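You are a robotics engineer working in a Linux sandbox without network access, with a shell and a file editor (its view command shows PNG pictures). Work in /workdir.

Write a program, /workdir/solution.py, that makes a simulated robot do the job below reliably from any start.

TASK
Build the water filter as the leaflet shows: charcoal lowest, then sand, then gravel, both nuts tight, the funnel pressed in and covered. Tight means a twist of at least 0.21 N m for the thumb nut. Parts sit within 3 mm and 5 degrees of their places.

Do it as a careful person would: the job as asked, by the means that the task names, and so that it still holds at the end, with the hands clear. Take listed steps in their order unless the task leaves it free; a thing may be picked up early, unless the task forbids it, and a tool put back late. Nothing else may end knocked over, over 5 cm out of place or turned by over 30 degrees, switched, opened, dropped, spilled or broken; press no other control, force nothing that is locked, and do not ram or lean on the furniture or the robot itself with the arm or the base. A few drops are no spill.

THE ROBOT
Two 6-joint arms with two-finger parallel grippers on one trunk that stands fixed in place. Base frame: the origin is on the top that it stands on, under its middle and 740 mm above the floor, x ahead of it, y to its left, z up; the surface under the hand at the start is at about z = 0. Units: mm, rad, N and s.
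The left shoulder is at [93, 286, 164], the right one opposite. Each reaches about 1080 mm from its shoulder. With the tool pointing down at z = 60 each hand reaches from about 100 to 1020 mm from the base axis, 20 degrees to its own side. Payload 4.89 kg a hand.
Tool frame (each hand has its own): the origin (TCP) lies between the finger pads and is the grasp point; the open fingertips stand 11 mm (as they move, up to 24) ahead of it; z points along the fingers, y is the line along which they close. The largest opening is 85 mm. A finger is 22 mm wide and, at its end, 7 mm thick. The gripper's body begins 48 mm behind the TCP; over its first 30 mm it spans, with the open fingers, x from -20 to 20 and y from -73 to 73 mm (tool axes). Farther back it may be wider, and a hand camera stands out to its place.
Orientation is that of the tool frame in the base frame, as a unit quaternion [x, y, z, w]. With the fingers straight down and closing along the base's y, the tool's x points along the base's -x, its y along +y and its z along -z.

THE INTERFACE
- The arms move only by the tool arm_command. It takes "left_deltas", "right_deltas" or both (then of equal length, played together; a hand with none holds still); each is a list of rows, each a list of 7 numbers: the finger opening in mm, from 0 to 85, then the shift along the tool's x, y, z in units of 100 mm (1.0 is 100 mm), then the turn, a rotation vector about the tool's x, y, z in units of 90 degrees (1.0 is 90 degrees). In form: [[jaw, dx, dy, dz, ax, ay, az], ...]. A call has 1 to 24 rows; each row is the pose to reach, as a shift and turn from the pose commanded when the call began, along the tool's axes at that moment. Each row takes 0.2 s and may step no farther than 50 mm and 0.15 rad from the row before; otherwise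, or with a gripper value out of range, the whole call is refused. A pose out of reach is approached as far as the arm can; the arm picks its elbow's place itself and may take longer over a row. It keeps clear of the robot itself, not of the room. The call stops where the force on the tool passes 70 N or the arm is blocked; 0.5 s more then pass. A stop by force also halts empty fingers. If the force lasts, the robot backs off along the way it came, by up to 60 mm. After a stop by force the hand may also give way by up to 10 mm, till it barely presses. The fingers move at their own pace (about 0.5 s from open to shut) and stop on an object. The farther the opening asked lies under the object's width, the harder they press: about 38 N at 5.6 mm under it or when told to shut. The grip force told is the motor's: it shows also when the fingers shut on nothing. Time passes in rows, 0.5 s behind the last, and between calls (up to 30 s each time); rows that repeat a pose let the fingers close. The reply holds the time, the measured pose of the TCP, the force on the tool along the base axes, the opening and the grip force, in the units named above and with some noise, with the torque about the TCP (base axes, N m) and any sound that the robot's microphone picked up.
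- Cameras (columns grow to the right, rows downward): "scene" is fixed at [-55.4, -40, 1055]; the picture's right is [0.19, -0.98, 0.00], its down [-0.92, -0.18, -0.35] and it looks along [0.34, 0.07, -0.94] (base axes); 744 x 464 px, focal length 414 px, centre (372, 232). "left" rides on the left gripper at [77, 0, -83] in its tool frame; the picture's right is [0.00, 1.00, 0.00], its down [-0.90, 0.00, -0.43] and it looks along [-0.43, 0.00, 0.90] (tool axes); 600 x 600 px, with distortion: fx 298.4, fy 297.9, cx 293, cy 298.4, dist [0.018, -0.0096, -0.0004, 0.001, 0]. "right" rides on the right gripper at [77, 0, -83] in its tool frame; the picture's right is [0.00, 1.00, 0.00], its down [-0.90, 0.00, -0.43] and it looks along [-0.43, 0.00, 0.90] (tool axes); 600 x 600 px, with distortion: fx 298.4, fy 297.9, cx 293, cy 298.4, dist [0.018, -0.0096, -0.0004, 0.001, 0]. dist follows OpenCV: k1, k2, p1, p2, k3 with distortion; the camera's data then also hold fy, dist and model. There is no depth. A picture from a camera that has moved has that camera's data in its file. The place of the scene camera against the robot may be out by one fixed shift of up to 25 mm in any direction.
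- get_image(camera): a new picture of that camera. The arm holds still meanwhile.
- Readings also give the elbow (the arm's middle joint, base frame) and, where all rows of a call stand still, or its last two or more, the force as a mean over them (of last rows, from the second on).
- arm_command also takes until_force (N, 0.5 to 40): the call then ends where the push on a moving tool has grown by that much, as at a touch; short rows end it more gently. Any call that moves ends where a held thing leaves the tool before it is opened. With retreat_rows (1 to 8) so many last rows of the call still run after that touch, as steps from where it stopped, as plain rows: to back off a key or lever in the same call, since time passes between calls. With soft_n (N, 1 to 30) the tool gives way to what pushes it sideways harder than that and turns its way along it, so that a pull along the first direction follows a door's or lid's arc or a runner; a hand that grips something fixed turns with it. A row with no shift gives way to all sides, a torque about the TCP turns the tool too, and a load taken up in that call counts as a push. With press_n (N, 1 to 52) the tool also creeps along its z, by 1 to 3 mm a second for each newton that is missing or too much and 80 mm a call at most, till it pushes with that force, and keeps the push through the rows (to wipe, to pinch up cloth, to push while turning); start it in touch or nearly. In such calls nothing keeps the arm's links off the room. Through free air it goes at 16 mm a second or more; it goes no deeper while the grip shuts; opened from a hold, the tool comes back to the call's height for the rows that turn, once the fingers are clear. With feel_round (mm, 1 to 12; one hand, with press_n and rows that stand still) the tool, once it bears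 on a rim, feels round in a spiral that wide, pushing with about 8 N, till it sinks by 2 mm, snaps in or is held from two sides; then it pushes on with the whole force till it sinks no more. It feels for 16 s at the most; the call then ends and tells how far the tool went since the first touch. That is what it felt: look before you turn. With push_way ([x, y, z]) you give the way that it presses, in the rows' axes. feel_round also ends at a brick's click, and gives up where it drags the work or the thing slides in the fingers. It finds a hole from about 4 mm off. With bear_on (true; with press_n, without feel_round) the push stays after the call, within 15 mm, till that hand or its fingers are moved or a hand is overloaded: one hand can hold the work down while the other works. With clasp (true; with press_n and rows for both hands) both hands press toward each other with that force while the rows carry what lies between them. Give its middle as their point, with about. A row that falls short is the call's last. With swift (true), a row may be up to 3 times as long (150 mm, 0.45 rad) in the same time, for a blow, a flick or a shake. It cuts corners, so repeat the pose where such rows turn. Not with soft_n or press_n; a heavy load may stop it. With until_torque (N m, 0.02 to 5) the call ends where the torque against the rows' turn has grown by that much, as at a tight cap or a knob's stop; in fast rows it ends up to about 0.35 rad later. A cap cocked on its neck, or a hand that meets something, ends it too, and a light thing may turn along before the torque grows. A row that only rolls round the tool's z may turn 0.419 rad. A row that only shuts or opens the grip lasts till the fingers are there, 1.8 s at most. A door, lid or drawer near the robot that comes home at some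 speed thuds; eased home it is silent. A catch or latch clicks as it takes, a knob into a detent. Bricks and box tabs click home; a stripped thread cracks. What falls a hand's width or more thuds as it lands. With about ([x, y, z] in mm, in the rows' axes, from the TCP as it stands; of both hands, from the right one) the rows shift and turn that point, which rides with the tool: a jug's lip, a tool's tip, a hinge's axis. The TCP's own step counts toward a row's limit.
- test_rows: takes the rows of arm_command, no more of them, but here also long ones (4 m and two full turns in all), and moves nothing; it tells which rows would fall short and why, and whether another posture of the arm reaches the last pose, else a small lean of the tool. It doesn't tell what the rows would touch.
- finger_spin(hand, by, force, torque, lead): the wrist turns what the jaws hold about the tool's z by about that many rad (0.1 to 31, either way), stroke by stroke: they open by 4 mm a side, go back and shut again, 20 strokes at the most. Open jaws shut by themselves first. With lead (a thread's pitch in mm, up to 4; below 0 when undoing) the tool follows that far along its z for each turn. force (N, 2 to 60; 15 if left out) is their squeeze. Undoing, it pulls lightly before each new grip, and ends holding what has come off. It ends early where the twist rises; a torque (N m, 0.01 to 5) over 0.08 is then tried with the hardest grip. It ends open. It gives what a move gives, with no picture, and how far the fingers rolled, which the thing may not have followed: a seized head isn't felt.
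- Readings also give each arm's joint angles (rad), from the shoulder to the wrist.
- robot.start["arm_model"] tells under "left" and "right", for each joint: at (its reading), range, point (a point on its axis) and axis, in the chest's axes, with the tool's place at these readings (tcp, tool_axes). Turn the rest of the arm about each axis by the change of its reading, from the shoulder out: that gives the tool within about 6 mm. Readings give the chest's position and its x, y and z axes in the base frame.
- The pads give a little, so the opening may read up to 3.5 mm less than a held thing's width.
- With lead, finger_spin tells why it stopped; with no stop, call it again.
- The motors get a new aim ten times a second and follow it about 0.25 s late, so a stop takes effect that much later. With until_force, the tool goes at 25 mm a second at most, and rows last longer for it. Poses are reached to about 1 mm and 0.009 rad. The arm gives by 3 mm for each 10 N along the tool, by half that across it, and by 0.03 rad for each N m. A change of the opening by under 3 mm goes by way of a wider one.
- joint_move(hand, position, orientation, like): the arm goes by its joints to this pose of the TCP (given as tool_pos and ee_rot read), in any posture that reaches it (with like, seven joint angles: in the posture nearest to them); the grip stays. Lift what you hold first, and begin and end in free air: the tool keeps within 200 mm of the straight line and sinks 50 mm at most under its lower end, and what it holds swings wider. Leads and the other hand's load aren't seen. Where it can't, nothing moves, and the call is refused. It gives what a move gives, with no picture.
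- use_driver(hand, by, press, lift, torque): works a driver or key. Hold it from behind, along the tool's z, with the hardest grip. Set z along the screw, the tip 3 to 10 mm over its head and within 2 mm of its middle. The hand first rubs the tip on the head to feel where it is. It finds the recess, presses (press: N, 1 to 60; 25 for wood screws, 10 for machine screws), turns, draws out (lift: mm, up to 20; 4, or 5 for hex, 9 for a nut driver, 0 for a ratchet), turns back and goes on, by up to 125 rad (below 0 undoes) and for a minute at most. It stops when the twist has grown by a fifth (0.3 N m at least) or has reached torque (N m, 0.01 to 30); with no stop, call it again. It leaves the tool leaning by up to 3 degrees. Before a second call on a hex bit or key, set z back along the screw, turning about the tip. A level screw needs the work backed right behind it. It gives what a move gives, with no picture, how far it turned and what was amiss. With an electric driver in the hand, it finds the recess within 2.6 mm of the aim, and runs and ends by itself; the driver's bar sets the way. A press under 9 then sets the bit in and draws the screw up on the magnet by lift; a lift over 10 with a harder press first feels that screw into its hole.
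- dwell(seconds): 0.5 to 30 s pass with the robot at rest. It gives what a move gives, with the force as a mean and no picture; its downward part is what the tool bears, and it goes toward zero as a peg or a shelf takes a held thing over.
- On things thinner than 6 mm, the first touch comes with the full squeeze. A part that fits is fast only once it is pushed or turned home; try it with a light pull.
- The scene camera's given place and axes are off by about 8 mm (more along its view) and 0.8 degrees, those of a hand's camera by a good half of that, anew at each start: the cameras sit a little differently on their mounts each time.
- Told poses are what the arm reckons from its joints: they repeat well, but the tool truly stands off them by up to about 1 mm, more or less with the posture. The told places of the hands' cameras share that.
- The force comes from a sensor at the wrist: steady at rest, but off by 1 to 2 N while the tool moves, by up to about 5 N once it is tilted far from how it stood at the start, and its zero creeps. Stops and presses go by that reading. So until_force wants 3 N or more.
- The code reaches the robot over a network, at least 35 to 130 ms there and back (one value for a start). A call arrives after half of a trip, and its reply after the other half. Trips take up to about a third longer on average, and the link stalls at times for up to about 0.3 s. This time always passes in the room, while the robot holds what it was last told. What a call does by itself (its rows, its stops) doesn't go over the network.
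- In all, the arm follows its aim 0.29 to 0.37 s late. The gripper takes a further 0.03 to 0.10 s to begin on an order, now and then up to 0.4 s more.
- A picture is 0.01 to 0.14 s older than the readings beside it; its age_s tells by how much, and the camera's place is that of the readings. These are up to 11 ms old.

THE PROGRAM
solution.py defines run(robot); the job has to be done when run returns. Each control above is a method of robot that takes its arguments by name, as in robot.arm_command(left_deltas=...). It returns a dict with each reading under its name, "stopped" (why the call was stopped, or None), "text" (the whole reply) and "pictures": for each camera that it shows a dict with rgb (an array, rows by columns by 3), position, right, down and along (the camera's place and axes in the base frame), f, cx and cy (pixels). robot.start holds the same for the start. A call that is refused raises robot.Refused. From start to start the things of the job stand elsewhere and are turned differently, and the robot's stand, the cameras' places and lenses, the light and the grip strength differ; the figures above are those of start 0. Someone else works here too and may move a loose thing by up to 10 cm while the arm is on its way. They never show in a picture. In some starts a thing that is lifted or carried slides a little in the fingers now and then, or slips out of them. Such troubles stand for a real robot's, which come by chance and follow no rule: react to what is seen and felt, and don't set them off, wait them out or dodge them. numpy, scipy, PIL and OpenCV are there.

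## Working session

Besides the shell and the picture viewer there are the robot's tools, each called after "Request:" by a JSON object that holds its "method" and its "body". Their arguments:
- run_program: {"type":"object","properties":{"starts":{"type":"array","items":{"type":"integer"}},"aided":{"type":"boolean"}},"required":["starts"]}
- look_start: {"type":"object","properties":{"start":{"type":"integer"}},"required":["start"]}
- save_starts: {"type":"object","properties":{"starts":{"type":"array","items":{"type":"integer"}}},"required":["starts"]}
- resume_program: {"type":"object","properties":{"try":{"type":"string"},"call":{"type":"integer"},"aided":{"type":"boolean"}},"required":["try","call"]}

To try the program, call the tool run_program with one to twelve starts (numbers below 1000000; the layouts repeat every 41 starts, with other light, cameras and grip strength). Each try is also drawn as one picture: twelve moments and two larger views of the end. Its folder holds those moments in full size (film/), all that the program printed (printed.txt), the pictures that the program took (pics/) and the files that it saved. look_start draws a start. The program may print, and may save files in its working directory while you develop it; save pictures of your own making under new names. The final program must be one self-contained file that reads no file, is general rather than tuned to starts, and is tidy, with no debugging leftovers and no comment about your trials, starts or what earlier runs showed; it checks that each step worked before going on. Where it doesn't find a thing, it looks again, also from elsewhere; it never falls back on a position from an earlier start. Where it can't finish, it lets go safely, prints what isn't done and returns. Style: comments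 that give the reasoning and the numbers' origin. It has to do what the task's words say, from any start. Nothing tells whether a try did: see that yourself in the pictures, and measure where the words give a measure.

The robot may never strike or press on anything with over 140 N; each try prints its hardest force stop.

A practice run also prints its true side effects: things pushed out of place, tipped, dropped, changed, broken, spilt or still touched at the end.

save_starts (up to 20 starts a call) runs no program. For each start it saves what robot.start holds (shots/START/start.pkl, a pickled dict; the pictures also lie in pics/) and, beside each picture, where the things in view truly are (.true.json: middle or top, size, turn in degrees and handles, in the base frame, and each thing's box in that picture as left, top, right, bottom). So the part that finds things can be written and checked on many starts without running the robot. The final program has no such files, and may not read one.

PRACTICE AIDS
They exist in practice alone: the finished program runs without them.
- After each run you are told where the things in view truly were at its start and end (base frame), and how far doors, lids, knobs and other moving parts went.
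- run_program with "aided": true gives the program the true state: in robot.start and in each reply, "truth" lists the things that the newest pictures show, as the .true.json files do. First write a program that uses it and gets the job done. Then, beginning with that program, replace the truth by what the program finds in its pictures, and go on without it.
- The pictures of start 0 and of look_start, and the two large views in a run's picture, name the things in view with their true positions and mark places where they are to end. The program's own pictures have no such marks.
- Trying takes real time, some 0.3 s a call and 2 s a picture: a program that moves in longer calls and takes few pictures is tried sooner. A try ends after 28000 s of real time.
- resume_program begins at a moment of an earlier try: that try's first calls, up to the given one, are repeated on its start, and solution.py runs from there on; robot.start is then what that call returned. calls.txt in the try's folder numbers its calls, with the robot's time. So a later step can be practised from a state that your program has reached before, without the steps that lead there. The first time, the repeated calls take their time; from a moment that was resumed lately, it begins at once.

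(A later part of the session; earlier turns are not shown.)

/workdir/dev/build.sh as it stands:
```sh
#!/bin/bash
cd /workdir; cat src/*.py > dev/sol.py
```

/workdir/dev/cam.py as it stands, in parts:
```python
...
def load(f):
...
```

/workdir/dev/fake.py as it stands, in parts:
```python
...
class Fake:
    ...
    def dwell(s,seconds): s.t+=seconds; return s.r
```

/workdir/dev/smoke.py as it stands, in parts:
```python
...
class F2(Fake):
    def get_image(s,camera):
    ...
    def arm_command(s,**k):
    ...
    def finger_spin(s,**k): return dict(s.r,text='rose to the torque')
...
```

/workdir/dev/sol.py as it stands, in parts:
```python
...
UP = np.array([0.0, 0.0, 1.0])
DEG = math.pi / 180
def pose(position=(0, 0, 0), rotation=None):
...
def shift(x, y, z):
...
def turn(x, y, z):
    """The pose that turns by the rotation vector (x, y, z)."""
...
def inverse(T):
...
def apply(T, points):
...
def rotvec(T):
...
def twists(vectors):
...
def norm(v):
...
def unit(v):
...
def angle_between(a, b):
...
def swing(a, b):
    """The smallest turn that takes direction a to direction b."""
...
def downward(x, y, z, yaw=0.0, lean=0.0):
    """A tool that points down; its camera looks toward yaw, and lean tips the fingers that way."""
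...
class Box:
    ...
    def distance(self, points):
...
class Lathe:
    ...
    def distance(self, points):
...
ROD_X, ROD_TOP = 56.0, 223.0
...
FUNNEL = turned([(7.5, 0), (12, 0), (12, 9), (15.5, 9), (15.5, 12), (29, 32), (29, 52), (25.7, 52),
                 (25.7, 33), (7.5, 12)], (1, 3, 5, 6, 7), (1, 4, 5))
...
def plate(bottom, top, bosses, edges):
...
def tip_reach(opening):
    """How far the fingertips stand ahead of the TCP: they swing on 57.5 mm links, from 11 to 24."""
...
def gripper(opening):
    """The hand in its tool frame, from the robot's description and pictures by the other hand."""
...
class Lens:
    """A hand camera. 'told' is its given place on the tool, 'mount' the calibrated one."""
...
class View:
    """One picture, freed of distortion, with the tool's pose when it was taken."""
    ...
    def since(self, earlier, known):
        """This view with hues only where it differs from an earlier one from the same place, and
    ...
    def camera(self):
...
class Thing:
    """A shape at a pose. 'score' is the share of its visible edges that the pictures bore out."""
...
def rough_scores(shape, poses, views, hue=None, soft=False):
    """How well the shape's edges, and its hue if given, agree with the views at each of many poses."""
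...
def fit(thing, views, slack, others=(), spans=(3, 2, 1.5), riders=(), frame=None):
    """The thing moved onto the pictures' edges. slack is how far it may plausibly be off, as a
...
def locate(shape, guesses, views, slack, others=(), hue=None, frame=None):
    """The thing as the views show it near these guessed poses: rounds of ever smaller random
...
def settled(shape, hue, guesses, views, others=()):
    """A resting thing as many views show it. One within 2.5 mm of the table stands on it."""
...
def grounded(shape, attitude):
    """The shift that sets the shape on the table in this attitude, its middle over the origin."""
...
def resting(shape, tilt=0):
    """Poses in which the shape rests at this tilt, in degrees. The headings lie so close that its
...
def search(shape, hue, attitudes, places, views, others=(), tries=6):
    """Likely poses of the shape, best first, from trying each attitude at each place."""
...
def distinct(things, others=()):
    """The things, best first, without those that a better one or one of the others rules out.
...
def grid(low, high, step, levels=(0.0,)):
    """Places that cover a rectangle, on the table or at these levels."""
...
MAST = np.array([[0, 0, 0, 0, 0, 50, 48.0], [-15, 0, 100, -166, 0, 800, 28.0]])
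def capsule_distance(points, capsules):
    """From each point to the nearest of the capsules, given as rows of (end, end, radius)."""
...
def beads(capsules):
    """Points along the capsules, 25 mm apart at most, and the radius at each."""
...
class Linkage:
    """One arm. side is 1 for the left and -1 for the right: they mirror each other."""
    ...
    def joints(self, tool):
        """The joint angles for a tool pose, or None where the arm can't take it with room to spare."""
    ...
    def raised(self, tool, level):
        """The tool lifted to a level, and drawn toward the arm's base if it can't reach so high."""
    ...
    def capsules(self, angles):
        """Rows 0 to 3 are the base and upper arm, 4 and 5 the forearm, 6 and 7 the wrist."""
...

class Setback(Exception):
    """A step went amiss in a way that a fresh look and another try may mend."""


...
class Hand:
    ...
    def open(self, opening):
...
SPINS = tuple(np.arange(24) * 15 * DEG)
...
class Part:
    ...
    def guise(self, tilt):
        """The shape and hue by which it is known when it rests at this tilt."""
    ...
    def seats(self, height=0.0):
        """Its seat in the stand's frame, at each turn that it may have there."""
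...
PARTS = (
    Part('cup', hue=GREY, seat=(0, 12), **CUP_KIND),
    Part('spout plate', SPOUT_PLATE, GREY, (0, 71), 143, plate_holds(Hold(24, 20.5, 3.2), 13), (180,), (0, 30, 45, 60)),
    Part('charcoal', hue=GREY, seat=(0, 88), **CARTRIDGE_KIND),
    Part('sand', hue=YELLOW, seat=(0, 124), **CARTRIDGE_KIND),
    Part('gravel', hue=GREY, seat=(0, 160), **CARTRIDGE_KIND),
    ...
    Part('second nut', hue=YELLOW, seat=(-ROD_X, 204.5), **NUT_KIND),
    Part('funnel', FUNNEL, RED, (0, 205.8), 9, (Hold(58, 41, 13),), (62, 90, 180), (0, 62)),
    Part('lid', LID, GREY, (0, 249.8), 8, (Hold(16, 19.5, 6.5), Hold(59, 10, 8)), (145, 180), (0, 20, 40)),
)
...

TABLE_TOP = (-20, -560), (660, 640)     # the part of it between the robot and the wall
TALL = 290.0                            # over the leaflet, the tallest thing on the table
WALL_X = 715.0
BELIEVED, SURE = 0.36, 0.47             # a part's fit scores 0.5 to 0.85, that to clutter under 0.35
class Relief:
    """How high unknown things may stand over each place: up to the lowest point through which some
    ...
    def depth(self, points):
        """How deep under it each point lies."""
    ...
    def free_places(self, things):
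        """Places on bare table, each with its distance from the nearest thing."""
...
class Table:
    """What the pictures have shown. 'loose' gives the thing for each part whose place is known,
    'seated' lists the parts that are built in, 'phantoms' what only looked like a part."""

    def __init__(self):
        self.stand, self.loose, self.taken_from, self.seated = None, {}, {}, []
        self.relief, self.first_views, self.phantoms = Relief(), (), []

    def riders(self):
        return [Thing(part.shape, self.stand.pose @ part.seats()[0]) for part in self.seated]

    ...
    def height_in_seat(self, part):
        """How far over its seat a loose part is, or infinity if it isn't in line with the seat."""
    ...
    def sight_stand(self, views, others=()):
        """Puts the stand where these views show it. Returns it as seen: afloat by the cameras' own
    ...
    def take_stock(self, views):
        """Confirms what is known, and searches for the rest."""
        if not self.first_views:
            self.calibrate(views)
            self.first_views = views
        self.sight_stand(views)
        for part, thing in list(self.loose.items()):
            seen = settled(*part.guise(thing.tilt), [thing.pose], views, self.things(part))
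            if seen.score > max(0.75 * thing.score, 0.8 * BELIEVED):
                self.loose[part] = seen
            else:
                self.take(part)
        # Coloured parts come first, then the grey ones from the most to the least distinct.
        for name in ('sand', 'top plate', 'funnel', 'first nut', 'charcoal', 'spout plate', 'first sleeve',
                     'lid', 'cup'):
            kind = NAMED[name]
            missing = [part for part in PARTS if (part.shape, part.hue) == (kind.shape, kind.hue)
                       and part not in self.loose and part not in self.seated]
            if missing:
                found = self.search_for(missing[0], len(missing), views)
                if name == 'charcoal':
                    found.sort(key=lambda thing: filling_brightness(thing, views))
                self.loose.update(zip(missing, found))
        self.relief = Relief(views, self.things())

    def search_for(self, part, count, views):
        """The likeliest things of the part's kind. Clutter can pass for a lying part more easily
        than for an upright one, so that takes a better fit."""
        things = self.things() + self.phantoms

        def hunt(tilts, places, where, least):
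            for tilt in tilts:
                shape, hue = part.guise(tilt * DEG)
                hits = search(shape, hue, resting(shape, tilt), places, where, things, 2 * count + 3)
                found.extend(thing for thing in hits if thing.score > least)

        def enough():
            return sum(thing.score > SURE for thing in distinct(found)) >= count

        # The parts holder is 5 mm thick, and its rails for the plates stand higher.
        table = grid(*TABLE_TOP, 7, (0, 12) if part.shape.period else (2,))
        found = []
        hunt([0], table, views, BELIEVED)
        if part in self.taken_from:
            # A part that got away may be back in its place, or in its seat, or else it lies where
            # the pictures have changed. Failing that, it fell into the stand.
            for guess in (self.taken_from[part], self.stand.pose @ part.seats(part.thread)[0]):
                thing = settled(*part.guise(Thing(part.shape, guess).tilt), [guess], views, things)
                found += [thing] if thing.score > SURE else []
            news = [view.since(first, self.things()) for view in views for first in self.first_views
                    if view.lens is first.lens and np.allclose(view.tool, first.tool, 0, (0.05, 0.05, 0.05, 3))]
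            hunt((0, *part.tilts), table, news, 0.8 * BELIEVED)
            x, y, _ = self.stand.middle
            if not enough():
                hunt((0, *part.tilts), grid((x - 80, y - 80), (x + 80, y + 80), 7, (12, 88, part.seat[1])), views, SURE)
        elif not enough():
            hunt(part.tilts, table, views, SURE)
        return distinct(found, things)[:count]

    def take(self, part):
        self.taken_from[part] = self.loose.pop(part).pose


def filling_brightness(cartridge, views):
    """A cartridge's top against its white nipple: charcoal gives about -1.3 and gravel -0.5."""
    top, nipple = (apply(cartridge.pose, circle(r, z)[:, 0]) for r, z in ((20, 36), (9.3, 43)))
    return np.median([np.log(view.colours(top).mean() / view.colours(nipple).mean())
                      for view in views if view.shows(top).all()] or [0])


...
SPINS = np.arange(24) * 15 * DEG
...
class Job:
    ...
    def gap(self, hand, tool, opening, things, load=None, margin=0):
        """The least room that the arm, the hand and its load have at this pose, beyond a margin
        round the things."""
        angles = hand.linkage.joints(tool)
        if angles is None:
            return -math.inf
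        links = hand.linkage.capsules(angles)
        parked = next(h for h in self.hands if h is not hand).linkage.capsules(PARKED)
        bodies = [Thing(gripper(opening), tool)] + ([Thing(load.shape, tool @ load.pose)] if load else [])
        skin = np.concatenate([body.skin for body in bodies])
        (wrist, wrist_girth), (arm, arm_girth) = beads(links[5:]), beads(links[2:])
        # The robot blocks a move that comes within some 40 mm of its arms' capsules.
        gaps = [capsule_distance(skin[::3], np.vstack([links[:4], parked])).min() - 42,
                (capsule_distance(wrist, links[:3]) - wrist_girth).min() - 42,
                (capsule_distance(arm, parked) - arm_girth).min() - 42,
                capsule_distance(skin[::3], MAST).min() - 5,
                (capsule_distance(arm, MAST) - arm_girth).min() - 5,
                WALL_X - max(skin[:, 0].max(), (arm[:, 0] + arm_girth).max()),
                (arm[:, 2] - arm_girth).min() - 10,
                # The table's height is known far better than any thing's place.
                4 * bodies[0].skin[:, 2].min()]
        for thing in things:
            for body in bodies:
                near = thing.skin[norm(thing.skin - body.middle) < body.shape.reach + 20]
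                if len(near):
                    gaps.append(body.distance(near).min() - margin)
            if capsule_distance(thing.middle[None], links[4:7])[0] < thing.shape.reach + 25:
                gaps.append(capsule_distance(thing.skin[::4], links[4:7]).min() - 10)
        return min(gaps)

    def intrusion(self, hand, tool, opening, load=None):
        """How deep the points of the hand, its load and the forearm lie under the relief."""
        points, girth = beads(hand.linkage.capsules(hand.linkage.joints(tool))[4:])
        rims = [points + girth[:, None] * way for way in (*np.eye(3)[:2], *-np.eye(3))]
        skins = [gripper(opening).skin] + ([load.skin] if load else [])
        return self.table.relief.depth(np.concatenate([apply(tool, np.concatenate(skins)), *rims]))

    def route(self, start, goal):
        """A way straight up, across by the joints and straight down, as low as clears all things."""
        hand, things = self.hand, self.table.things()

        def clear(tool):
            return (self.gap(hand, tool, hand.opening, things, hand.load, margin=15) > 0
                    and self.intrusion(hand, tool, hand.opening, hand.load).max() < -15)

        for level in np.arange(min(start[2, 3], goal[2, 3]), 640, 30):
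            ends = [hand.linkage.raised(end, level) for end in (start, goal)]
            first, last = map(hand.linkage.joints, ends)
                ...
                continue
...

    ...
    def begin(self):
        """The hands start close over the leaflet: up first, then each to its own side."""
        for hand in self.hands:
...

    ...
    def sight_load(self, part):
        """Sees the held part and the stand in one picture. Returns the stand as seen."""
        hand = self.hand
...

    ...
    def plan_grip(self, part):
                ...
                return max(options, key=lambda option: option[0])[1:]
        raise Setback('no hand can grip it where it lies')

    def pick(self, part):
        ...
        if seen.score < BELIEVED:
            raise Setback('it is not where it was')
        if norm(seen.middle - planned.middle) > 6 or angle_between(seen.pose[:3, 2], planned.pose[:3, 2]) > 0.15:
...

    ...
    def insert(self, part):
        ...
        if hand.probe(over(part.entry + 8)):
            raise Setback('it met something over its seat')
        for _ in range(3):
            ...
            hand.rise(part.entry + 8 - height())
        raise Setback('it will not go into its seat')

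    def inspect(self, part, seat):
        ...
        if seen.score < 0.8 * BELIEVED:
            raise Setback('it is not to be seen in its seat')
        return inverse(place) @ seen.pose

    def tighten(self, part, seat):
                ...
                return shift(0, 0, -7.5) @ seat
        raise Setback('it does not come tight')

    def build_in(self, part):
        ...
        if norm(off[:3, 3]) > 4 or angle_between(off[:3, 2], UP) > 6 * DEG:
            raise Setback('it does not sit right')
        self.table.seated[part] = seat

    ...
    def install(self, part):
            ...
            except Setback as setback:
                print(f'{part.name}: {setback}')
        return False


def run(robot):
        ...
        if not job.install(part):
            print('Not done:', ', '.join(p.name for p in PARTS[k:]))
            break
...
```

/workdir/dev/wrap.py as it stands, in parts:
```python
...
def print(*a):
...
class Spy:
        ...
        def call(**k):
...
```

```bash
cd /workdir && cat > src/45_hand.py <<'E'
# ---------------------------------------------------------------------------------------------
# One hand: its moves, its grip and its camera.
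# ---------------------------------------------------------------------------------------------

class Setback(Exception):
    """A step went amiss in a way that a fresh look and another try may mend."""


def line(start, end, step=45.0):
    """Poses along the straight way, a row apart: a row may be 50 mm and 0.15 rad long."""
    move = inverse(start) @ end
    move = np.append(move[:3, 3], rotvec(move))
    count = max(1, math.ceil(norm(move[:3]) / step), math.ceil(norm(move[3:]) / 0.14))
    return list(start @ twists(np.linspace(0 * move, move, count + 1)[1:]))


class Hand:
    """'aim' is the commanded pose, from which rows count; 'load' is what the jaws hold, as a
    thing in the tool's frame."""

    def __init__(self, robot, name, side):
        self.robot, self.name, self.side = robot, name, side
        self.reply = robot.start
        model = robot.start['arm_model'][name]
        self.linkage = Linkage(model, robot.start['chest position'], side)
        axes = Rotation.from_matrix(np.transpose(model['tool_axes']))
        self.aim = pose(self.read('tool_pos'), axes.as_matrix())
        self.lens = Lens(robot.start['pictures'][name], self.aim)
        self.jaw, self.load, self.held_width = 85.0, None, 0.0

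    def read(self, what):
        return np.float64(self.reply[f'{self.name}_{what}'])

    @property
    def opening(self):
        return round(self.held_width if self.load else self.jaw)

    def resync(self):
        """Takes the aim from the readings. The arm sags by a few mrad, which would add up if it
        were taken over each time, so the aim keeps its orientation unless that is plainly off."""
        measured = pose(self.read('tool_pos'), Rotation.from_quat(self.read('ee_rot')).as_matrix())
        if norm(rotvec(inverse(self.aim) @ measured)) < 0.015:
            measured[:3, :3] = self.aim[:3, :3]
        self.aim = measured

    def check_load(self):
        if self.load and ('left the tool' in self.reply['text'] or self.read('width') < self.held_width - 8):
            self.load = None
            raise Setback('it left the fingers')

    def send(self, poses, **options):
        """One call. Returns whether it was stopped, which only a call that feels its way may be."""
        steps = inverse(self.aim) @ np.array(poses)
        rows = [[self.jaw, *(s[:3, 3] / 100).tolist(), *(rotvec(s) / (math.pi / 2)).tolist()] for s in steps]
        self.reply = self.robot.arm_command(**{f'{self.name}_deltas': rows}, **options)
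        self.aim = poses[-1]
        stopped = self.reply['stopped'] or 'out of reach' in self.reply['text'] and 'out of reach'
        if stopped:
            self.resync()
        self.check_load()
        if stopped and not options:
            raise Setback(stopped)
        return bool(stopped)

    def play(self, poses, **options):
        """Runs through poses that lie a row apart. Returns whether a touch ended it."""
        while poses:
            # A row's turn counts from the call's start, so a call keeps short of half a turn.
            turns = [norm(rotvec(inverse(self.aim) @ p)) for p in poses[:24]]
            count = next((k for k, angle in enumerate(turns) if angle > 2.4), len(turns))
            if self.send(poses[:count], **options):
                return True
            poses = poses[count:]
        return False

    def move(self, *goals, step=45.0):
        corners = (self.aim, *goals)
        self.play([p for a, b in zip(corners, goals) for p in line(a, b, step)])

    def probe(self, goal, step=5.0, force=4):
        """Moves till the goal or a touch, and tells which. The arm stops 0.25 s late and gives
        3 mm for 10 N, so rows of 5 mm meet a thing with some 20 N more, and rows of 1.5 mm with 6."""
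        return self.play(line(self.aim, goal, step), until_force=force)

    def over(self, height):
        return shift(0, 0, height) @ self.aim

    def press(self, force, **options):
        """Pushes down, then eases off by as much as the arm gave (0.35 mm a newton). Returns
        whether the push ended by itself."""
        down = -self.aim[2, :3]
        ended = self.send([self.aim] * 8, press_n=force, push_way=down.tolist(), **options)
        self.move(self.over(0.35 * max(self.read('wrist_force')[2] - 1, 0)))
        self.settle()
        return ended

    def screw(self, torque, pitch):
        """Turns what is between the jaws for up to a minute. Returns whether it came tight."""
        self.load = None
        self.reply = self.robot.finger_spin(hand=self.name, by=31, force=15, torque=torque, lead=pitch)
        self.jaw = float(self.read('width'))
        self.resync()
        return 'rose to the torque' in self.reply['text']

    def shut(self):
        """Grips as firmly as the gripper can, and returns the width of what it holds."""
        self.jaw = 0.0
        self.send([self.aim])
        self.held_width = float(self.read('width'))
        return self.held_width

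    def let_go(self, opening):
        """Opens, and draws the fingers back by a little more than the pads' length."""
        self.jaw, self.load = float(opening), None
        self.send([self.aim])
        self.move(self.aim @ shift(0, 0, -BACK_OFF), step=12)

    def settle(self):
        self.reply = self.robot.dwell(seconds=0.6)
        self.resync()
        self.check_load()

    def look(self):
        self.settle()
        picture = self.robot.get_image(camera=self.name)['pictures'][self.name]
        return View(self.lens, picture, self.read('width'))


E
python3 - <<'E'
import re
p='/workdir/src/45_hand.py'; s=open(p).read()
s=s.replace('''class Setback(Exception):''','''BACK_OFF = 45.0


class Setback(Exception):''',1)
open(p,'w').write(s)
p='/workdir/src/50_room.py'; s=open(p).read()
s=s.replace("(62, 90, 180), (0, 62)),","(62, 90, 180), (0, 62, 90)),").replace("(145, 180), (0, 20, 40)),","(145, 180), (0, 20, 40, 145)),")
s=s.replace('''TABLE_TOP = (-20, -560), (660, 640)     # the part of it between the robot and the wall
''','''TABLE_TOP = (-20, -560), (660, 640)     # the part of it between the robot and the wall
ALL_ROUND = (-130, -800), (700, 680)    # with the rest, to which a part may roll
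''')
s=s.replace('''    \'seated\' lists the parts that are built in, \'phantoms\' what only looked like a part."""''','''    \'seated\' lists the parts that are built in, \'letdowns\' what proved other than it looked."""''')
s=s.replace("self.relief, self.first_views, self.phantoms = Relief(), (), []","self.relief, self.first_views, self.letdowns = Relief(), (), []")
s=s.replace('''                    found.sort(key=lambda thing: filling_brightness(thing, views))
''','''                    found.sort(key=lambda thing: filling_brightness(thing, views))
                    if len(found) == 1 and filling_brightness(found[0], views) > -0.9:
                        missing.reverse()
''')
a=s.index("    def search_for("); b=s.index("def filling_brightness")
s=s[:a]+'''    def search_for(self, part, count, views):
        """The likeliest things of the part's kind. Clutter can pass for a lying part more easily
        than for an upright one, so that takes a better fit."""
        things, found = self.things(), []

        def note(thing, least):
            thing.score -= 0.12 * sum(norm(thing.middle - other.middle) < 12 and abs(thing.tilt - other.tilt) < 0.7
                                      for other in self.letdowns if other.shape is thing.shape)
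            if thing.score > least:
                found.append(thing)

        def hunt(tilts, area, levels, pictures, least):
            for tilt in tilts:
                shape, hue = part.guise(tilt * DEG)
                for thing in search(shape, hue, resting(shape, tilt), grid(*area, 7, levels), pictures, things,
                                    2 * count + 3):
                    note(thing, least)

        def enough():
            return sum(thing.score > SURE for thing in distinct(found, things)) >= count

        # The parts holder is 5 mm thick, and its rails for the plates stand higher.
        levels = (0, 12) if part.shape.period else (2,)
        hunt([0], TABLE_TOP, levels, views, BELIEVED)
        if part in self.taken_from:
            # A part that got away may be back in its place, or on the way into its seat, or else
            # it lies where the pictures have changed. Failing that, it fell into the stand.
            before = Thing(part.shape, self.taken_from[part])
            note(settled(*part.guise(before.tilt), [before.pose], views, things), SURE)
            way_in = np.array([self.stand.pose @ part.seats(height)[0]
                               for height in np.arange(0, part.thread + part.entry + 1, 2)])
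            way_in = way_in[np.argsort(-rough_scores(part.shape, way_in, views))[:4]]
            note(settled(part.shape, part.hue, way_in, views, things), BELIEVED)
            news = [view.since(first, things) for view in views for first in self.first_views
                    if view.lens is first.lens and np.allclose(view.tool, first.tool, 0, (0.05, 0.05, 0.05, 3))]
            hunt((0, *part.tilts), ALL_ROUND, levels, news, 0.8 * BELIEVED)
            if not enough():
                middle = self.stand.middle[:2]
                hunt((0, *part.tilts), (middle - 80, middle + 80), (12, 88, part.seat[1]), views, SURE)
        if not enough():
            hunt(part.tilts, TABLE_TOP, levels, views, SURE)
        return distinct(found, things)[:count]

    def take(self, part):
        self.taken_from[part] = self.loose.pop(part).pose

    def doubt(self, part):
        """Drops a sighting that the hand could not bear out, so that others come before it."""
        self.letdowns.append(self.loose[part])
        self.take(part)


'''+s[b:]
open(p,'w').write(s)
E
cat > src/60_job.py <<'E'
# ---------------------------------------------------------------------------------------------
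# The job. One hand works at a time while the other arm is swung back out of its way.
# ---------------------------------------------------------------------------------------------

# Where the left hand takes its pictures, as x, y and yaw; the right hand mirrors them. The first
# six show nearly all of the table from three or more sides, the others its ends and corners.
VIEWPOINTS = (((290, 300, -150), (290, 300, -90), (360, 160, -60), (430, 230, -30), (290, 230, 90),
               (290, 300, 120)),
              ((330, 520, 140), (420, 520, 60), (480, 400, 0), (480, 60, 0), (300, 120, -120),
               (330, 60, -170)))
PARKED = np.array([-2.6, -0.25, 1.45, 1.2, math.pi / 2, 0.0])
HOVER = 90.0        # this far behind a grip, the part is in the middle of the hand's picture
ROOM = 1.5          # the least gap that counts as clear of a thing whose shape is known
PITCH = 1.25        # of the rods' M8 thread
TORQUE = 0.3        # the task's 0.21 N m, with a margin for the wrist sensor's errors
TRIES = 9


@dataclass
class Grip:
    hand: Hand
    width: float
    opening: int        # on the way to it
    pose: np.ndarray    # of the tool in the part's frame


def fouls(part, tool, opening):
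    """Whether the hand, at this pose in the part's frame, would pass through the part."""
    return Thing(gripper(opening), tool).distance(part.shape.skin).min() < 0


def floor_gap(tool, opening):
    return apply(tool, gripper(opening).skin)[:, 2].min()


def best_release(part, held, width):
    """The best tilt at which a part can be let go on the table at the origin, and the tool's pose
    for that. held is the part's pose in the tool's frame. It may fall the last 6 mm."""
    closing = unit(held[1, :3] * (1, 1, 0))
    for tilt in part.releases:
        attitudes = (turn(*closing * tilt * DEG), turn(*closing * -tilt * DEG))
        tool = min((grounded(part.shape, a) @ a @ inverse(held) for a in attitudes), key=lambda t: t[2, 2])
        lift = max(ROOM - floor_gap(tool, round(width)), 0)
        if tool[2, 2] < -0.15 and lift < 6:
            return tilt, shift(0, 0, lift) @ tool
    return None, None


class Job:
    def __init__(self, robot):
        self.robot = robot
        self.hands = (Hand(robot, 'left', 1), Hand(robot, 'right', -1))
        self.hand = self.hands[0]
        self.table = Table()
        self.in_doubt = True        # whether things may be other than the last survey showed
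        self.fastened, self.failed_grips = set(), []

    # ----- Room to move -----

    def gap(self, hand, tool, opening, things, load=None, margin=0):
        """The least room that the arm, the hand and its load have at this pose, beyond a margin
        round the things."""
        angles = hand.linkage.joints(tool)
        if angles is None:
            return -math.inf
        links = hand.linkage.capsules(angles)
        parked = next(h for h in self.hands if h is not hand).linkage.capsules(PARKED)
        bodies = [Thing(gripper(opening), tool)] + ([Thing(load.shape, tool @ load.pose)] if load else [])
        skin = np.concatenate([body.skin for body in bodies])
        (wrist, wrist_girth), (arm, arm_girth) = beads(links[5:]), beads(links[2:])
        # The robot blocks a move that comes within some 40 mm of its arms' capsules.
        gaps = [capsule_distance(skin[::3], np.vstack([links[:4], parked])).min() - 42,
                (capsule_distance(wrist, links[:3]) - wrist_girth).min() - 42,
                (capsule_distance(arm, parked) - arm_girth).min() - 42,
                capsule_distance(skin[::3], MAST).min() - 5,
                (capsule_distance(arm, MAST) - arm_girth).min() - 5,
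                WALL_X - max(skin[:, 0].max(), (arm[:, 0] + arm_girth).max()),
                (arm[:, 2] - arm_girth).min() - 10,
                # The table's height is known far better than any thing's place.
                4 * bodies[0].skin[:, 2].min()]
        for thing in things:
            for body in bodies:
                near = thing.skin[norm(thing.skin - body.middle) < body.shape.reach + 20]
                if len(near):
                    gaps.append(body.distance(near).min() - margin)
            if capsule_distance(thing.middle[None], links[4:7])[0] < thing.shape.reach + 25:
                gaps.append(capsule_distance(thing.skin[::4], links[4:7]).min() - 10)
        return min(gaps)

    def intrusion(self, hand, tool, opening, load=None):
        """How deep the points of the hand, its load and the forearm lie under the relief."""
        points, girth = beads(hand.linkage.capsules(hand.linkage.joints(tool))[4:])
        rims = [points + girth[:, None] * way for way in (*np.eye(3)[:2], *-np.eye(3))]
        skins = [gripper(opening).skin] + ([load.skin] if load else [])
        return self.table.relief.depth(np.concatenate([apply(tool, np.concatenate(skins)), *rims]))

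    def risk(self, hand, tool, opening):
        """About 1 with the fingertips among low clutter, 20 with the wrist 10 mm into the leaflet."""
        return 4 * np.maximum(self.intrusion(hand, tool, opening), 0).mean()

    def route(self, start, goal, opening):
        """A way straight up, across by the joints and straight down, as low as clears all things."""
        hand, things = self.hand, self.table.things()

        def clear(tool):
            return (self.gap(hand, tool, opening, things, hand.load, margin=15) > 0
                    and self.intrusion(hand, tool, opening, hand.load).max() < -15)

        for level in np.arange(min(start[2, 3], goal[2, 3]), 640, 30):
            ends = [hand.linkage.raised(end, level) for end in (start, goal)]
            first, last = map(hand.linkage.joints, ends)
            if first is None or last is None:
                continue
            rough = np.array([hand.linkage.tool(q)[:3, 3] for q in np.linspace(first, last, 9)])
            turned = np.abs(last - first)[[0, 3, 4, 5]].max() + norm(rotvec(inverse(ends[0]) @ ends[1]))
            count = math.ceil(max(8 * norm(np.diff(rough, axis=0)).max() / 22, turned / 0.13, 1))
            sweep = [hand.linkage.tool(q) for q in np.linspace(first, last, 2 * math.ceil(count / 2) + 1)]
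            if all(map(clear, sweep)):
                # The arm lags and would cut the corners, so they are held for two rows.
                return [*[ends[0]] * 2, *sweep[2::2], ends[1], goal]
        return None

    def travel(self, goal, opening=None):
        """Takes the hand to the goal. An empty one opens as told once it is clear of things."""
        hand = self.hand
        width = opening or hand.opening
        way = self.route(hand.aim, goal, width)
        if not way:
            middle = downward(350, hand.side * 200, 420)
            legs = self.route(hand.aim, middle, width), self.route(middle, goal, width)
            if not all(legs):
                raise Setback('there is no free way')
            way = legs[0] + legs[1]
        if width != hand.opening:
            hand.move(way.pop(0))
            hand.jaw = float(width)
        if self.intrusion(hand, goal, width, hand.load).max() < 0:
            hand.move(*way)
            return
        hand.move(*way[:-1])
        if hand.probe(goal):
            raise Setback('the hand met something on its way down')

    def park(self):
        self.travel(self.hand.linkage.tool(PARKED))

    def work_with(self, hand):
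        if hand is not self.hand:
            self.park()
            self.hand = hand

    def begin(self):
        """The hands start close over the leaflet: up first, then each to its own side."""
        for hand in self.hands:
            top = hand.over(400 - hand.aim[2, 3])
            hand.move(top, top, downward(450, hand.side * 450, 400))
        self.hand = self.hands[1]
        self.work_with(self.hands[0])

    # ----- Looking -----

    def survey(self, part):
        """Takes stock of the table, and from further places if the part does not turn up."""
        views = []
        for viewpoints in VIEWPOINTS:
            self.table.relief = Relief()
            for hand in sorted(self.hands, key=lambda h: h is not self.hand):
                self.work_with(hand)
                for x, y, yaw in viewpoints:
                    self.travel(downward(x, hand.side * y, 330, hand.side * yaw * DEG, -0.25), 85)
                    views.append(hand.look())
            self.table.take_stock(list(views))
            if part in self.table.loose:
                self.in_doubt = False
                return
        raise Setback('it is not to be seen')

    def sight_loose(self, part):
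        """Looks at a loose part from close by. One picture tells little of its height and tilt, so
        those stay as the survey found them. Returns by how much its place has changed."""
        table = self.table
        before = table.loose[part]
        yaw = 0.04 if part.shape.period or math.sin(before.tilt) > 0.01 else 0
        seen = locate(before.shape, [before.pose], [self.hand.look()], (4, 4, 0, 0, 0, yaw), table.things(part))
        if seen.score < max(0.6 * before.score, 0.8 * BELIEVED):
            table.doubt(part)
            raise Setback('it is not where it was')
        table.loose[part] = Thing(seen.shape, seen.pose, before.score)
        return norm(seen.middle - before.middle)

    def sight_load(self, part):
        """Sees the held part and the stand in one picture. Returns the stand as seen."""
        hand = self.hand
        view = hand.look()
        # Between the pads a part can only move in their plane, or turn about its round boss.
        pinch = view.tool @ shift(0, 0, tip_reach(hand.held_width) - 8)
        spin = 0.1 if part.shape.period else 0
        seen = locate(part.shape, [view.tool @ hand.load.pose], [view], (2.5, 1, 0.7, 0.01, 0.02, spin), frame=pinch)
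        # That it has slid in the fingers is believed only where it fits plainly better.
        slid = locate(part.shape, [seen.pose], [view], (5, 1, 6, 0.01, 0.2, spin), frame=pinch)
        if slid.score > seen.score + 0.05:
            seen = slid
        if seen.score < 0.8 * BELIEVED:
            raise Setback('it does not lie in the fingers as it should')
        hand.load = Thing(part.shape, inverse(view.tool) @ seen.pose, seen.score)
        return self.table.sight_stand([view], [seen])

    # ----- Taking a part and putting it by -----

    @staticmethod
    def clear_height(part):
        """How far over its place of rest the part is well clear of the rods and of the filter."""
        return max(ROD_TOP - part.seat[1] - part.thread, part.entry) + 28

    def best_seat(self, hand, part, held, width):
        """The room that the hand has at the best of the part's places of rest, and that place.
        held is the part's pose in the tool's frame. All of the filter stands upright, so the way
        down is nowhere narrower than at its end."""
        if part.thread and angle_between(held[:3, 2], -UP) > 2.5 * DEG:
            return 0, None      # The wrist can only screw it down about the tool's own axis.
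        things, opening = self.table.things(part), round(width + 8)
        options = []
        for seat in part.seats(part.thread):
            tool = self.table.stand.pose @ seat @ inverse(held)
            stops = tool, tool @ shift(0, 0, -BACK_OFF), shift(0, 0, self.clear_height(part)) @ tool
            gap = self.least_gap(hand, stops, opening, things)
            if gap > ROOM and tool[2, 2] < -0.4:
                roll = abs(hand.linkage.joints(tool)[5])
                options.append((min(gap, 12) - 0.3 * roll - self.risk(hand, tool, opening) / 2, gap, seat))
        return max(options, key=lambda option: option[0])[1:] if options else (0, None)

    def least_gap(self, hand, tools, opening, things, load=None):
        least = math.inf
        for tool in tools:
            least = min(least, self.gap(hand, tool, opening, things, load))
            if least < ROOM:
                break
        return least

    def grips(self, part, holds, leans):
        """The grips that the loose part's own shape and the ground under it allow."""
        thing = self.table.loose[part]
        ground = max(thing.skin[:, 2].min(), 0) if part.shape.period == 0 else 0
        for hold, lean in itertools.product(holds, leans):
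            # A part that lies may roll, and its place is less sure.
            opening = round(min(hold.width + (14 if thing.tilt < 35 * DEG else 24), 85))
            for spin in hold.spins:
                tool = thing.pose @ hold.grip(spin, lean * DEG)
                lift = max(ground + 1.2 - floor_gap(tool, round(hold.width)), 0)
                grip = inverse(thing.pose) @ shift(0, 0, lift) @ tool
                if tool[2, 2] < -0.4 and lift < 10 and not fouls(part, grip, opening):
                    for hand in self.hands:
                        yield Grip(hand, hold.width, opening, grip), (hand, hold, lean, spin * part.shape.period)

    def prospect(self, part, grip):
        """What a grip is worth for what comes after it: the most if the part can go straight to
        its seat, less if it must be put by first, and nothing if that would leave it no better."""
        gap = self.best_seat(grip.hand, part, inverse(grip.pose), grip.width)[0]
        if gap:
            return 6 + 2 * min(gap, 10)
        tilt = best_release(part, inverse(grip.pose), grip.width)[0]
        if tilt is None or tilt > max(self.table.loose[part].tilt / DEG - 20, 0):
            return -math.inf
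        return -6 * part.releases.index(tilt)

    def plan_grip(self, part):
        """The best grip for a loose part. One along its axis will mostly do; leaning ones reach a
        part that is hemmed in, and turn over one that has fallen."""
        thing, things = self.table.loose[part], self.table.things(part)
        options, prospects = [], {}
        for holds, leans in ((part.holds[:1], [0]), (part.holds, [*range(-135, 136, 15)])):
            for grip, kind in self.grips(part, holds, leans):
                hand, tool = grip.hand, thing.pose @ grip.pose
                gap = self.least_gap(hand, [tool @ shift(0, 0, -back) for back in (0, HOVER / 2, HOVER)],
                                     grip.opening, things)
                if gap < ROOM:
                    continue
                if kind not in prospects:
                    prospects[kind] = self.prospect(part, grip)
                risk = self.risk(hand, tool, grip.opening) + 8 * sum(
                    np.allclose(tool, failed, 0, (0.4, 0.4, 0.4, 10)) for failed in self.failed_grips)
                # Other things being equal: the hand at work, joints at ease, and little lean.
                _, _, elbow, _, _, roll = hand.linkage.joints(tool)
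                ease = (2 * (hand is self.hand) - 0.3 * abs(roll) - 10 * max(1.2 - elbow, 0)
                        - 4 * tool[2, 2] - 8 * grip.pose[2, 2])
                if prospects[kind] > -math.inf:
                    options.append((prospects[kind] + min(gap, 12) - risk + ease, risk, grip))
            _, risk, grip = max(options, key=lambda option: option[0], default=(0, math.inf, None))
            if risk < 2:
                break
        if grip is None:
            raise Setback('no hand can grip it where it lies')
        return grip

    def grasp(self, part):
        table = self.table
        for _ in range(3):
            grip = self.plan_grip(part)
            self.work_with(grip.hand)
            self.travel(table.loose[part].pose @ grip.pose @ shift(0, 0, -HOVER), grip.opening)
            if self.sight_loose(part) < 6:
                break
        else:
            raise Setback('it does not stay in one place')
        hand, tool = self.hand, table.loose[part].pose @ grip.pose
        # A boss is so low that the fingertips feel for the face under it.
        boss = fouls(part, grip.pose @ shift(0, 0, 4), grip.opening)
        hand.move(tool @ shift(0, 0, 15 - HOVER))
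        if hand.probe(tool @ shift(0, 0, -6)) or hand.probe(tool @ shift(0, 0, 5 * boss), 1.0):
            # They come forward as they shut.
            hand.move(hand.aim @ shift(0, 0, tip_reach(grip.opening) - tip_reach(grip.width) - 0.5))
        short = -(inverse(tool) @ hand.aim)[2, 3]
        if short > 7 or abs(hand.shut() - grip.width) > 3:
            hand.let_go(grip.opening)
            self.failed_grips.append(tool)
            table.doubt(part)
            raise Setback('the fingers did not get hold of it')
        table.take(part)
        hand.load = Thing(part.shape, shift(0, 0, 0 if boss else short) @ inverse(grip.pose))

    def lift(self):
        """35 mm take a sleeve off its peg; no part weighs half of 10 N."""
        hand = self.hand
        if hand.probe(hand.over(35), force=10):
            hand.let_go(hand.held_width + 8)
            raise Setback('it does not come free')

    def set_down(self, part):
        """Puts the held part on a free place in easy reach of both hands, upright if the grip allows."""
        hand, table = self.hand, self.table
        tilt, release = best_release(part, hand.load.pose, hand.held_width)
        if release is None:
            attitude = downward(0, 0, 0) @ hand.load.pose
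            release = grounded(part.shape, attitude) @ downward(0, 0, 0)
        opening, things = round(min(hand.held_width + 14, 85)), table.things()
        places, room = table.relief.free_places(things)
        worth = np.minimum(room - part.shape.reach, 45) - 0.1 * norm(places - (330, 0, 0))
        for place in places[np.argsort(-worth)[:900:10]]:
            options = []
            for spin in SPINS:
                tool = pose(place) @ turn(0, 0, spin) @ release
                stops = tool, shift(0, 0, 50) @ tool, tool @ shift(0, 0, -BACK_OFF)
                gap = self.least_gap(hand, stops, opening, things, hand.load)
                if gap > 2 * ROOM and self.risk(hand, tool, opening) < 2:
                    options.append((min(gap, 15) - self.risk(hand, tool, opening), tool))
            if options:
                self.travel(shift(0, 0, 50) @ max(options, key=lambda option: option[0])[1])
                self.put_down(part, 50)
                self.in_doubt |= tilt != 0
                return
        raise Setback('there is no free place to put it')

    def put_down(self, part, height):
        """Lowers the held part till it rests, about this far down, and lets go."""
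        hand = self.hand
        if not hand.probe(hand.over(10 - height)):
            hand.probe(hand.over(-20), 1.5)
        where = hand.aim @ hand.load.pose
        upright = swing(where[:3, 2], UP) @ where
        self.table.loose[part] = Thing(part.shape, pose((*where[:2, 3], 0), upright[:3, :3]), SURE)
        hand.let_go(min(hand.held_width + 14, 85))

    # ----- Building it in -----

    def insert(self, part):
        """Lowers the held part to its place of rest. Returns False if the grip won't do for that."""
        hand, table, clear = self.hand, self.table, self.clear_height(part)

        def over(height):
            return stand.pose @ shift(0, 0, height) @ seat @ inverse(hand.load.pose)

        # On the way the stand may be moved, or the part turn in the fingers: then plan anew.
        for _ in range(4):
            stand, seat = table.stand, self.best_seat(hand, part, hand.load.pose, hand.held_width)[1]
            if seat is None:
                return False
            self.travel(over(clear))
            stand = self.sight_load(part)
            if (np.allclose(over(clear), hand.aim, 0, (0.04, 0.04, 0.04, 8))
                    and self.gap(hand, over(0), hand.opening + 8, table.things()) > ROOM):
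                break
        else:
            return False
        hand.move(over(clear - 10))
        if hand.probe(over(part.entry + 8)):
            raise Setback('it met something over its seat')
        for spiral in (4, 6, 8):
            stand = self.sight_load(part)
            hand.move(over(part.entry + 4), step=5)
            if self.lower(part, stand.pose @ seat, spiral):
                return True
            hand.move(hand.over(over(part.entry + 8)[2, 3] - hand.aim[2, 3]), step=10)
        raise Setback('it will not go into its seat')

    def lower(self, part, rest, spiral):
        """Straight down, feeling round for the way in wherever it sticks. Returns whether it is home."""
        hand = self.hand

        def height():
            return (inverse(rest) @ hand.aim @ hand.load.pose)[2, 3]

        for _ in range(3):
            # Slowly where it meets the filter and where it comes home; on the rods it may rub.
            for level, step, force in ((part.entry - 6, 1.5, 4), (9, 5, 12), (-10, 1.5, 5)):
                if level < height() - 1 and hand.probe(hand.over(level - height()), step, force):
                    break
            else:
                raise Setback('nothing bears it in its seat')
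            stuck = height()
            if stuck < 0.4 * min(part.entry, 8):
                return True
            if hand.press(8, feel_round=spiral) and height() < min(part.entry - 2, 6):
                return True
            if height() > stuck - 2:
                break
        return False

    def tighten(self, part):
        """A call screws the nut down by 4 mm at most; the fingertips keep that far over the plate."""
        hand = self.hand
        for _ in range(5):
            room = hand.aim[2, 3] - tip_reach(hand.held_width) - part.seat[1]
            if room < 5 and not hand.load:
                hand.move(hand.over(5 - room))
            if hand.screw(TORQUE, PITCH):
                return
        raise Setback('it does not come tight')

    def press_in(self):
        """Presses the funnel home, tries it with a light pull, and presses once more."""
        hand = self.hand
        for force in (18, 28):
            hand.press(force)
            holds = hand.probe(hand.over(5), 0.6)
            hand.press(force)
            if holds:
                return
        raise Setback('it does not stay in')

    def inspect(self, part):
        """Checks by a picture that a part which was let go sits in its seat."""
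        table, view = self.table, self.hand.look()
        place = table.sight_stand([view], [Thing(part.shape, table.stand.pose @ part.seats()[0])]).pose
        expected = Thing(part.shape, place @ part.seats()[0])
        seen = fit(expected, [view], (2, 2, 3, 0.04, 0.04, 0), table.things(), (6, 3, 2, 1.5))
        if seen.score < 0.8 * BELIEVED or norm(seen.middle - expected.middle) > 4 or seen.tilt > 5 * DEG:
            raise Setback('it does not sit right')

    def advance(self, part):
        """Takes the part a step toward its seat. Returns whether it is built in."""
        height = self.table.height_in_seat(part)
        to_fasten = part.thread or part.shape is FUNNEL
        if height < 3 and (part in self.fastened or not to_fasten):
            self.table.take(part)
            return True
        self.grasp(part)
        if height > part.thread + 3:
            self.fastened.discard(part)
            self.lift()
            if not self.insert(part):
                self.set_down(part)
                return False
        if part.thread:
            self.tighten(part)
        elif to_fasten:
            self.press_in()
        self.fastened.add(part)
        self.hand.let_go(max(self.hand.jaw, self.hand.held_width + 8))
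        self.inspect(part)
        return True

    def install(self, part):
        for _ in range(TRIES):
            try:
                if self.hand.load:
                    self.set_down(part)
                if self.in_doubt or part not in self.table.loose:
                    self.survey(part)
                if self.advance(part):
                    self.table.seated.append(part)
                    return True
            except (Setback, self.robot.Refused) as setback:
                print(f'{part.name}: {setback}')
                self.in_doubt = True
        return False

    def finish(self, part):
        """Lets go of what is still held, where it comes to rest, and takes the hand away."""
        try:
            if self.hand.load:
                self.put_down(part, self.hand.aim[2, 3])
            self.park()
        except (Setback, self.robot.Refused) as setback:
            print(f'The hand stays where it is: {setback}')


def run(robot):
    job = Job(robot)
    job.begin()
    for k, part in enumerate(PARTS):
        if not job.install(part):
            print('Not done:', ', '.join(p.name for p in PARTS[k:]))
            break
    else:
        print('The filter is built.')
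    job.finish(part)
E
dev/build.sh; python3 -m pyflakes dev/sol.py
```

```text
python3.13: No module named pyflakes
```

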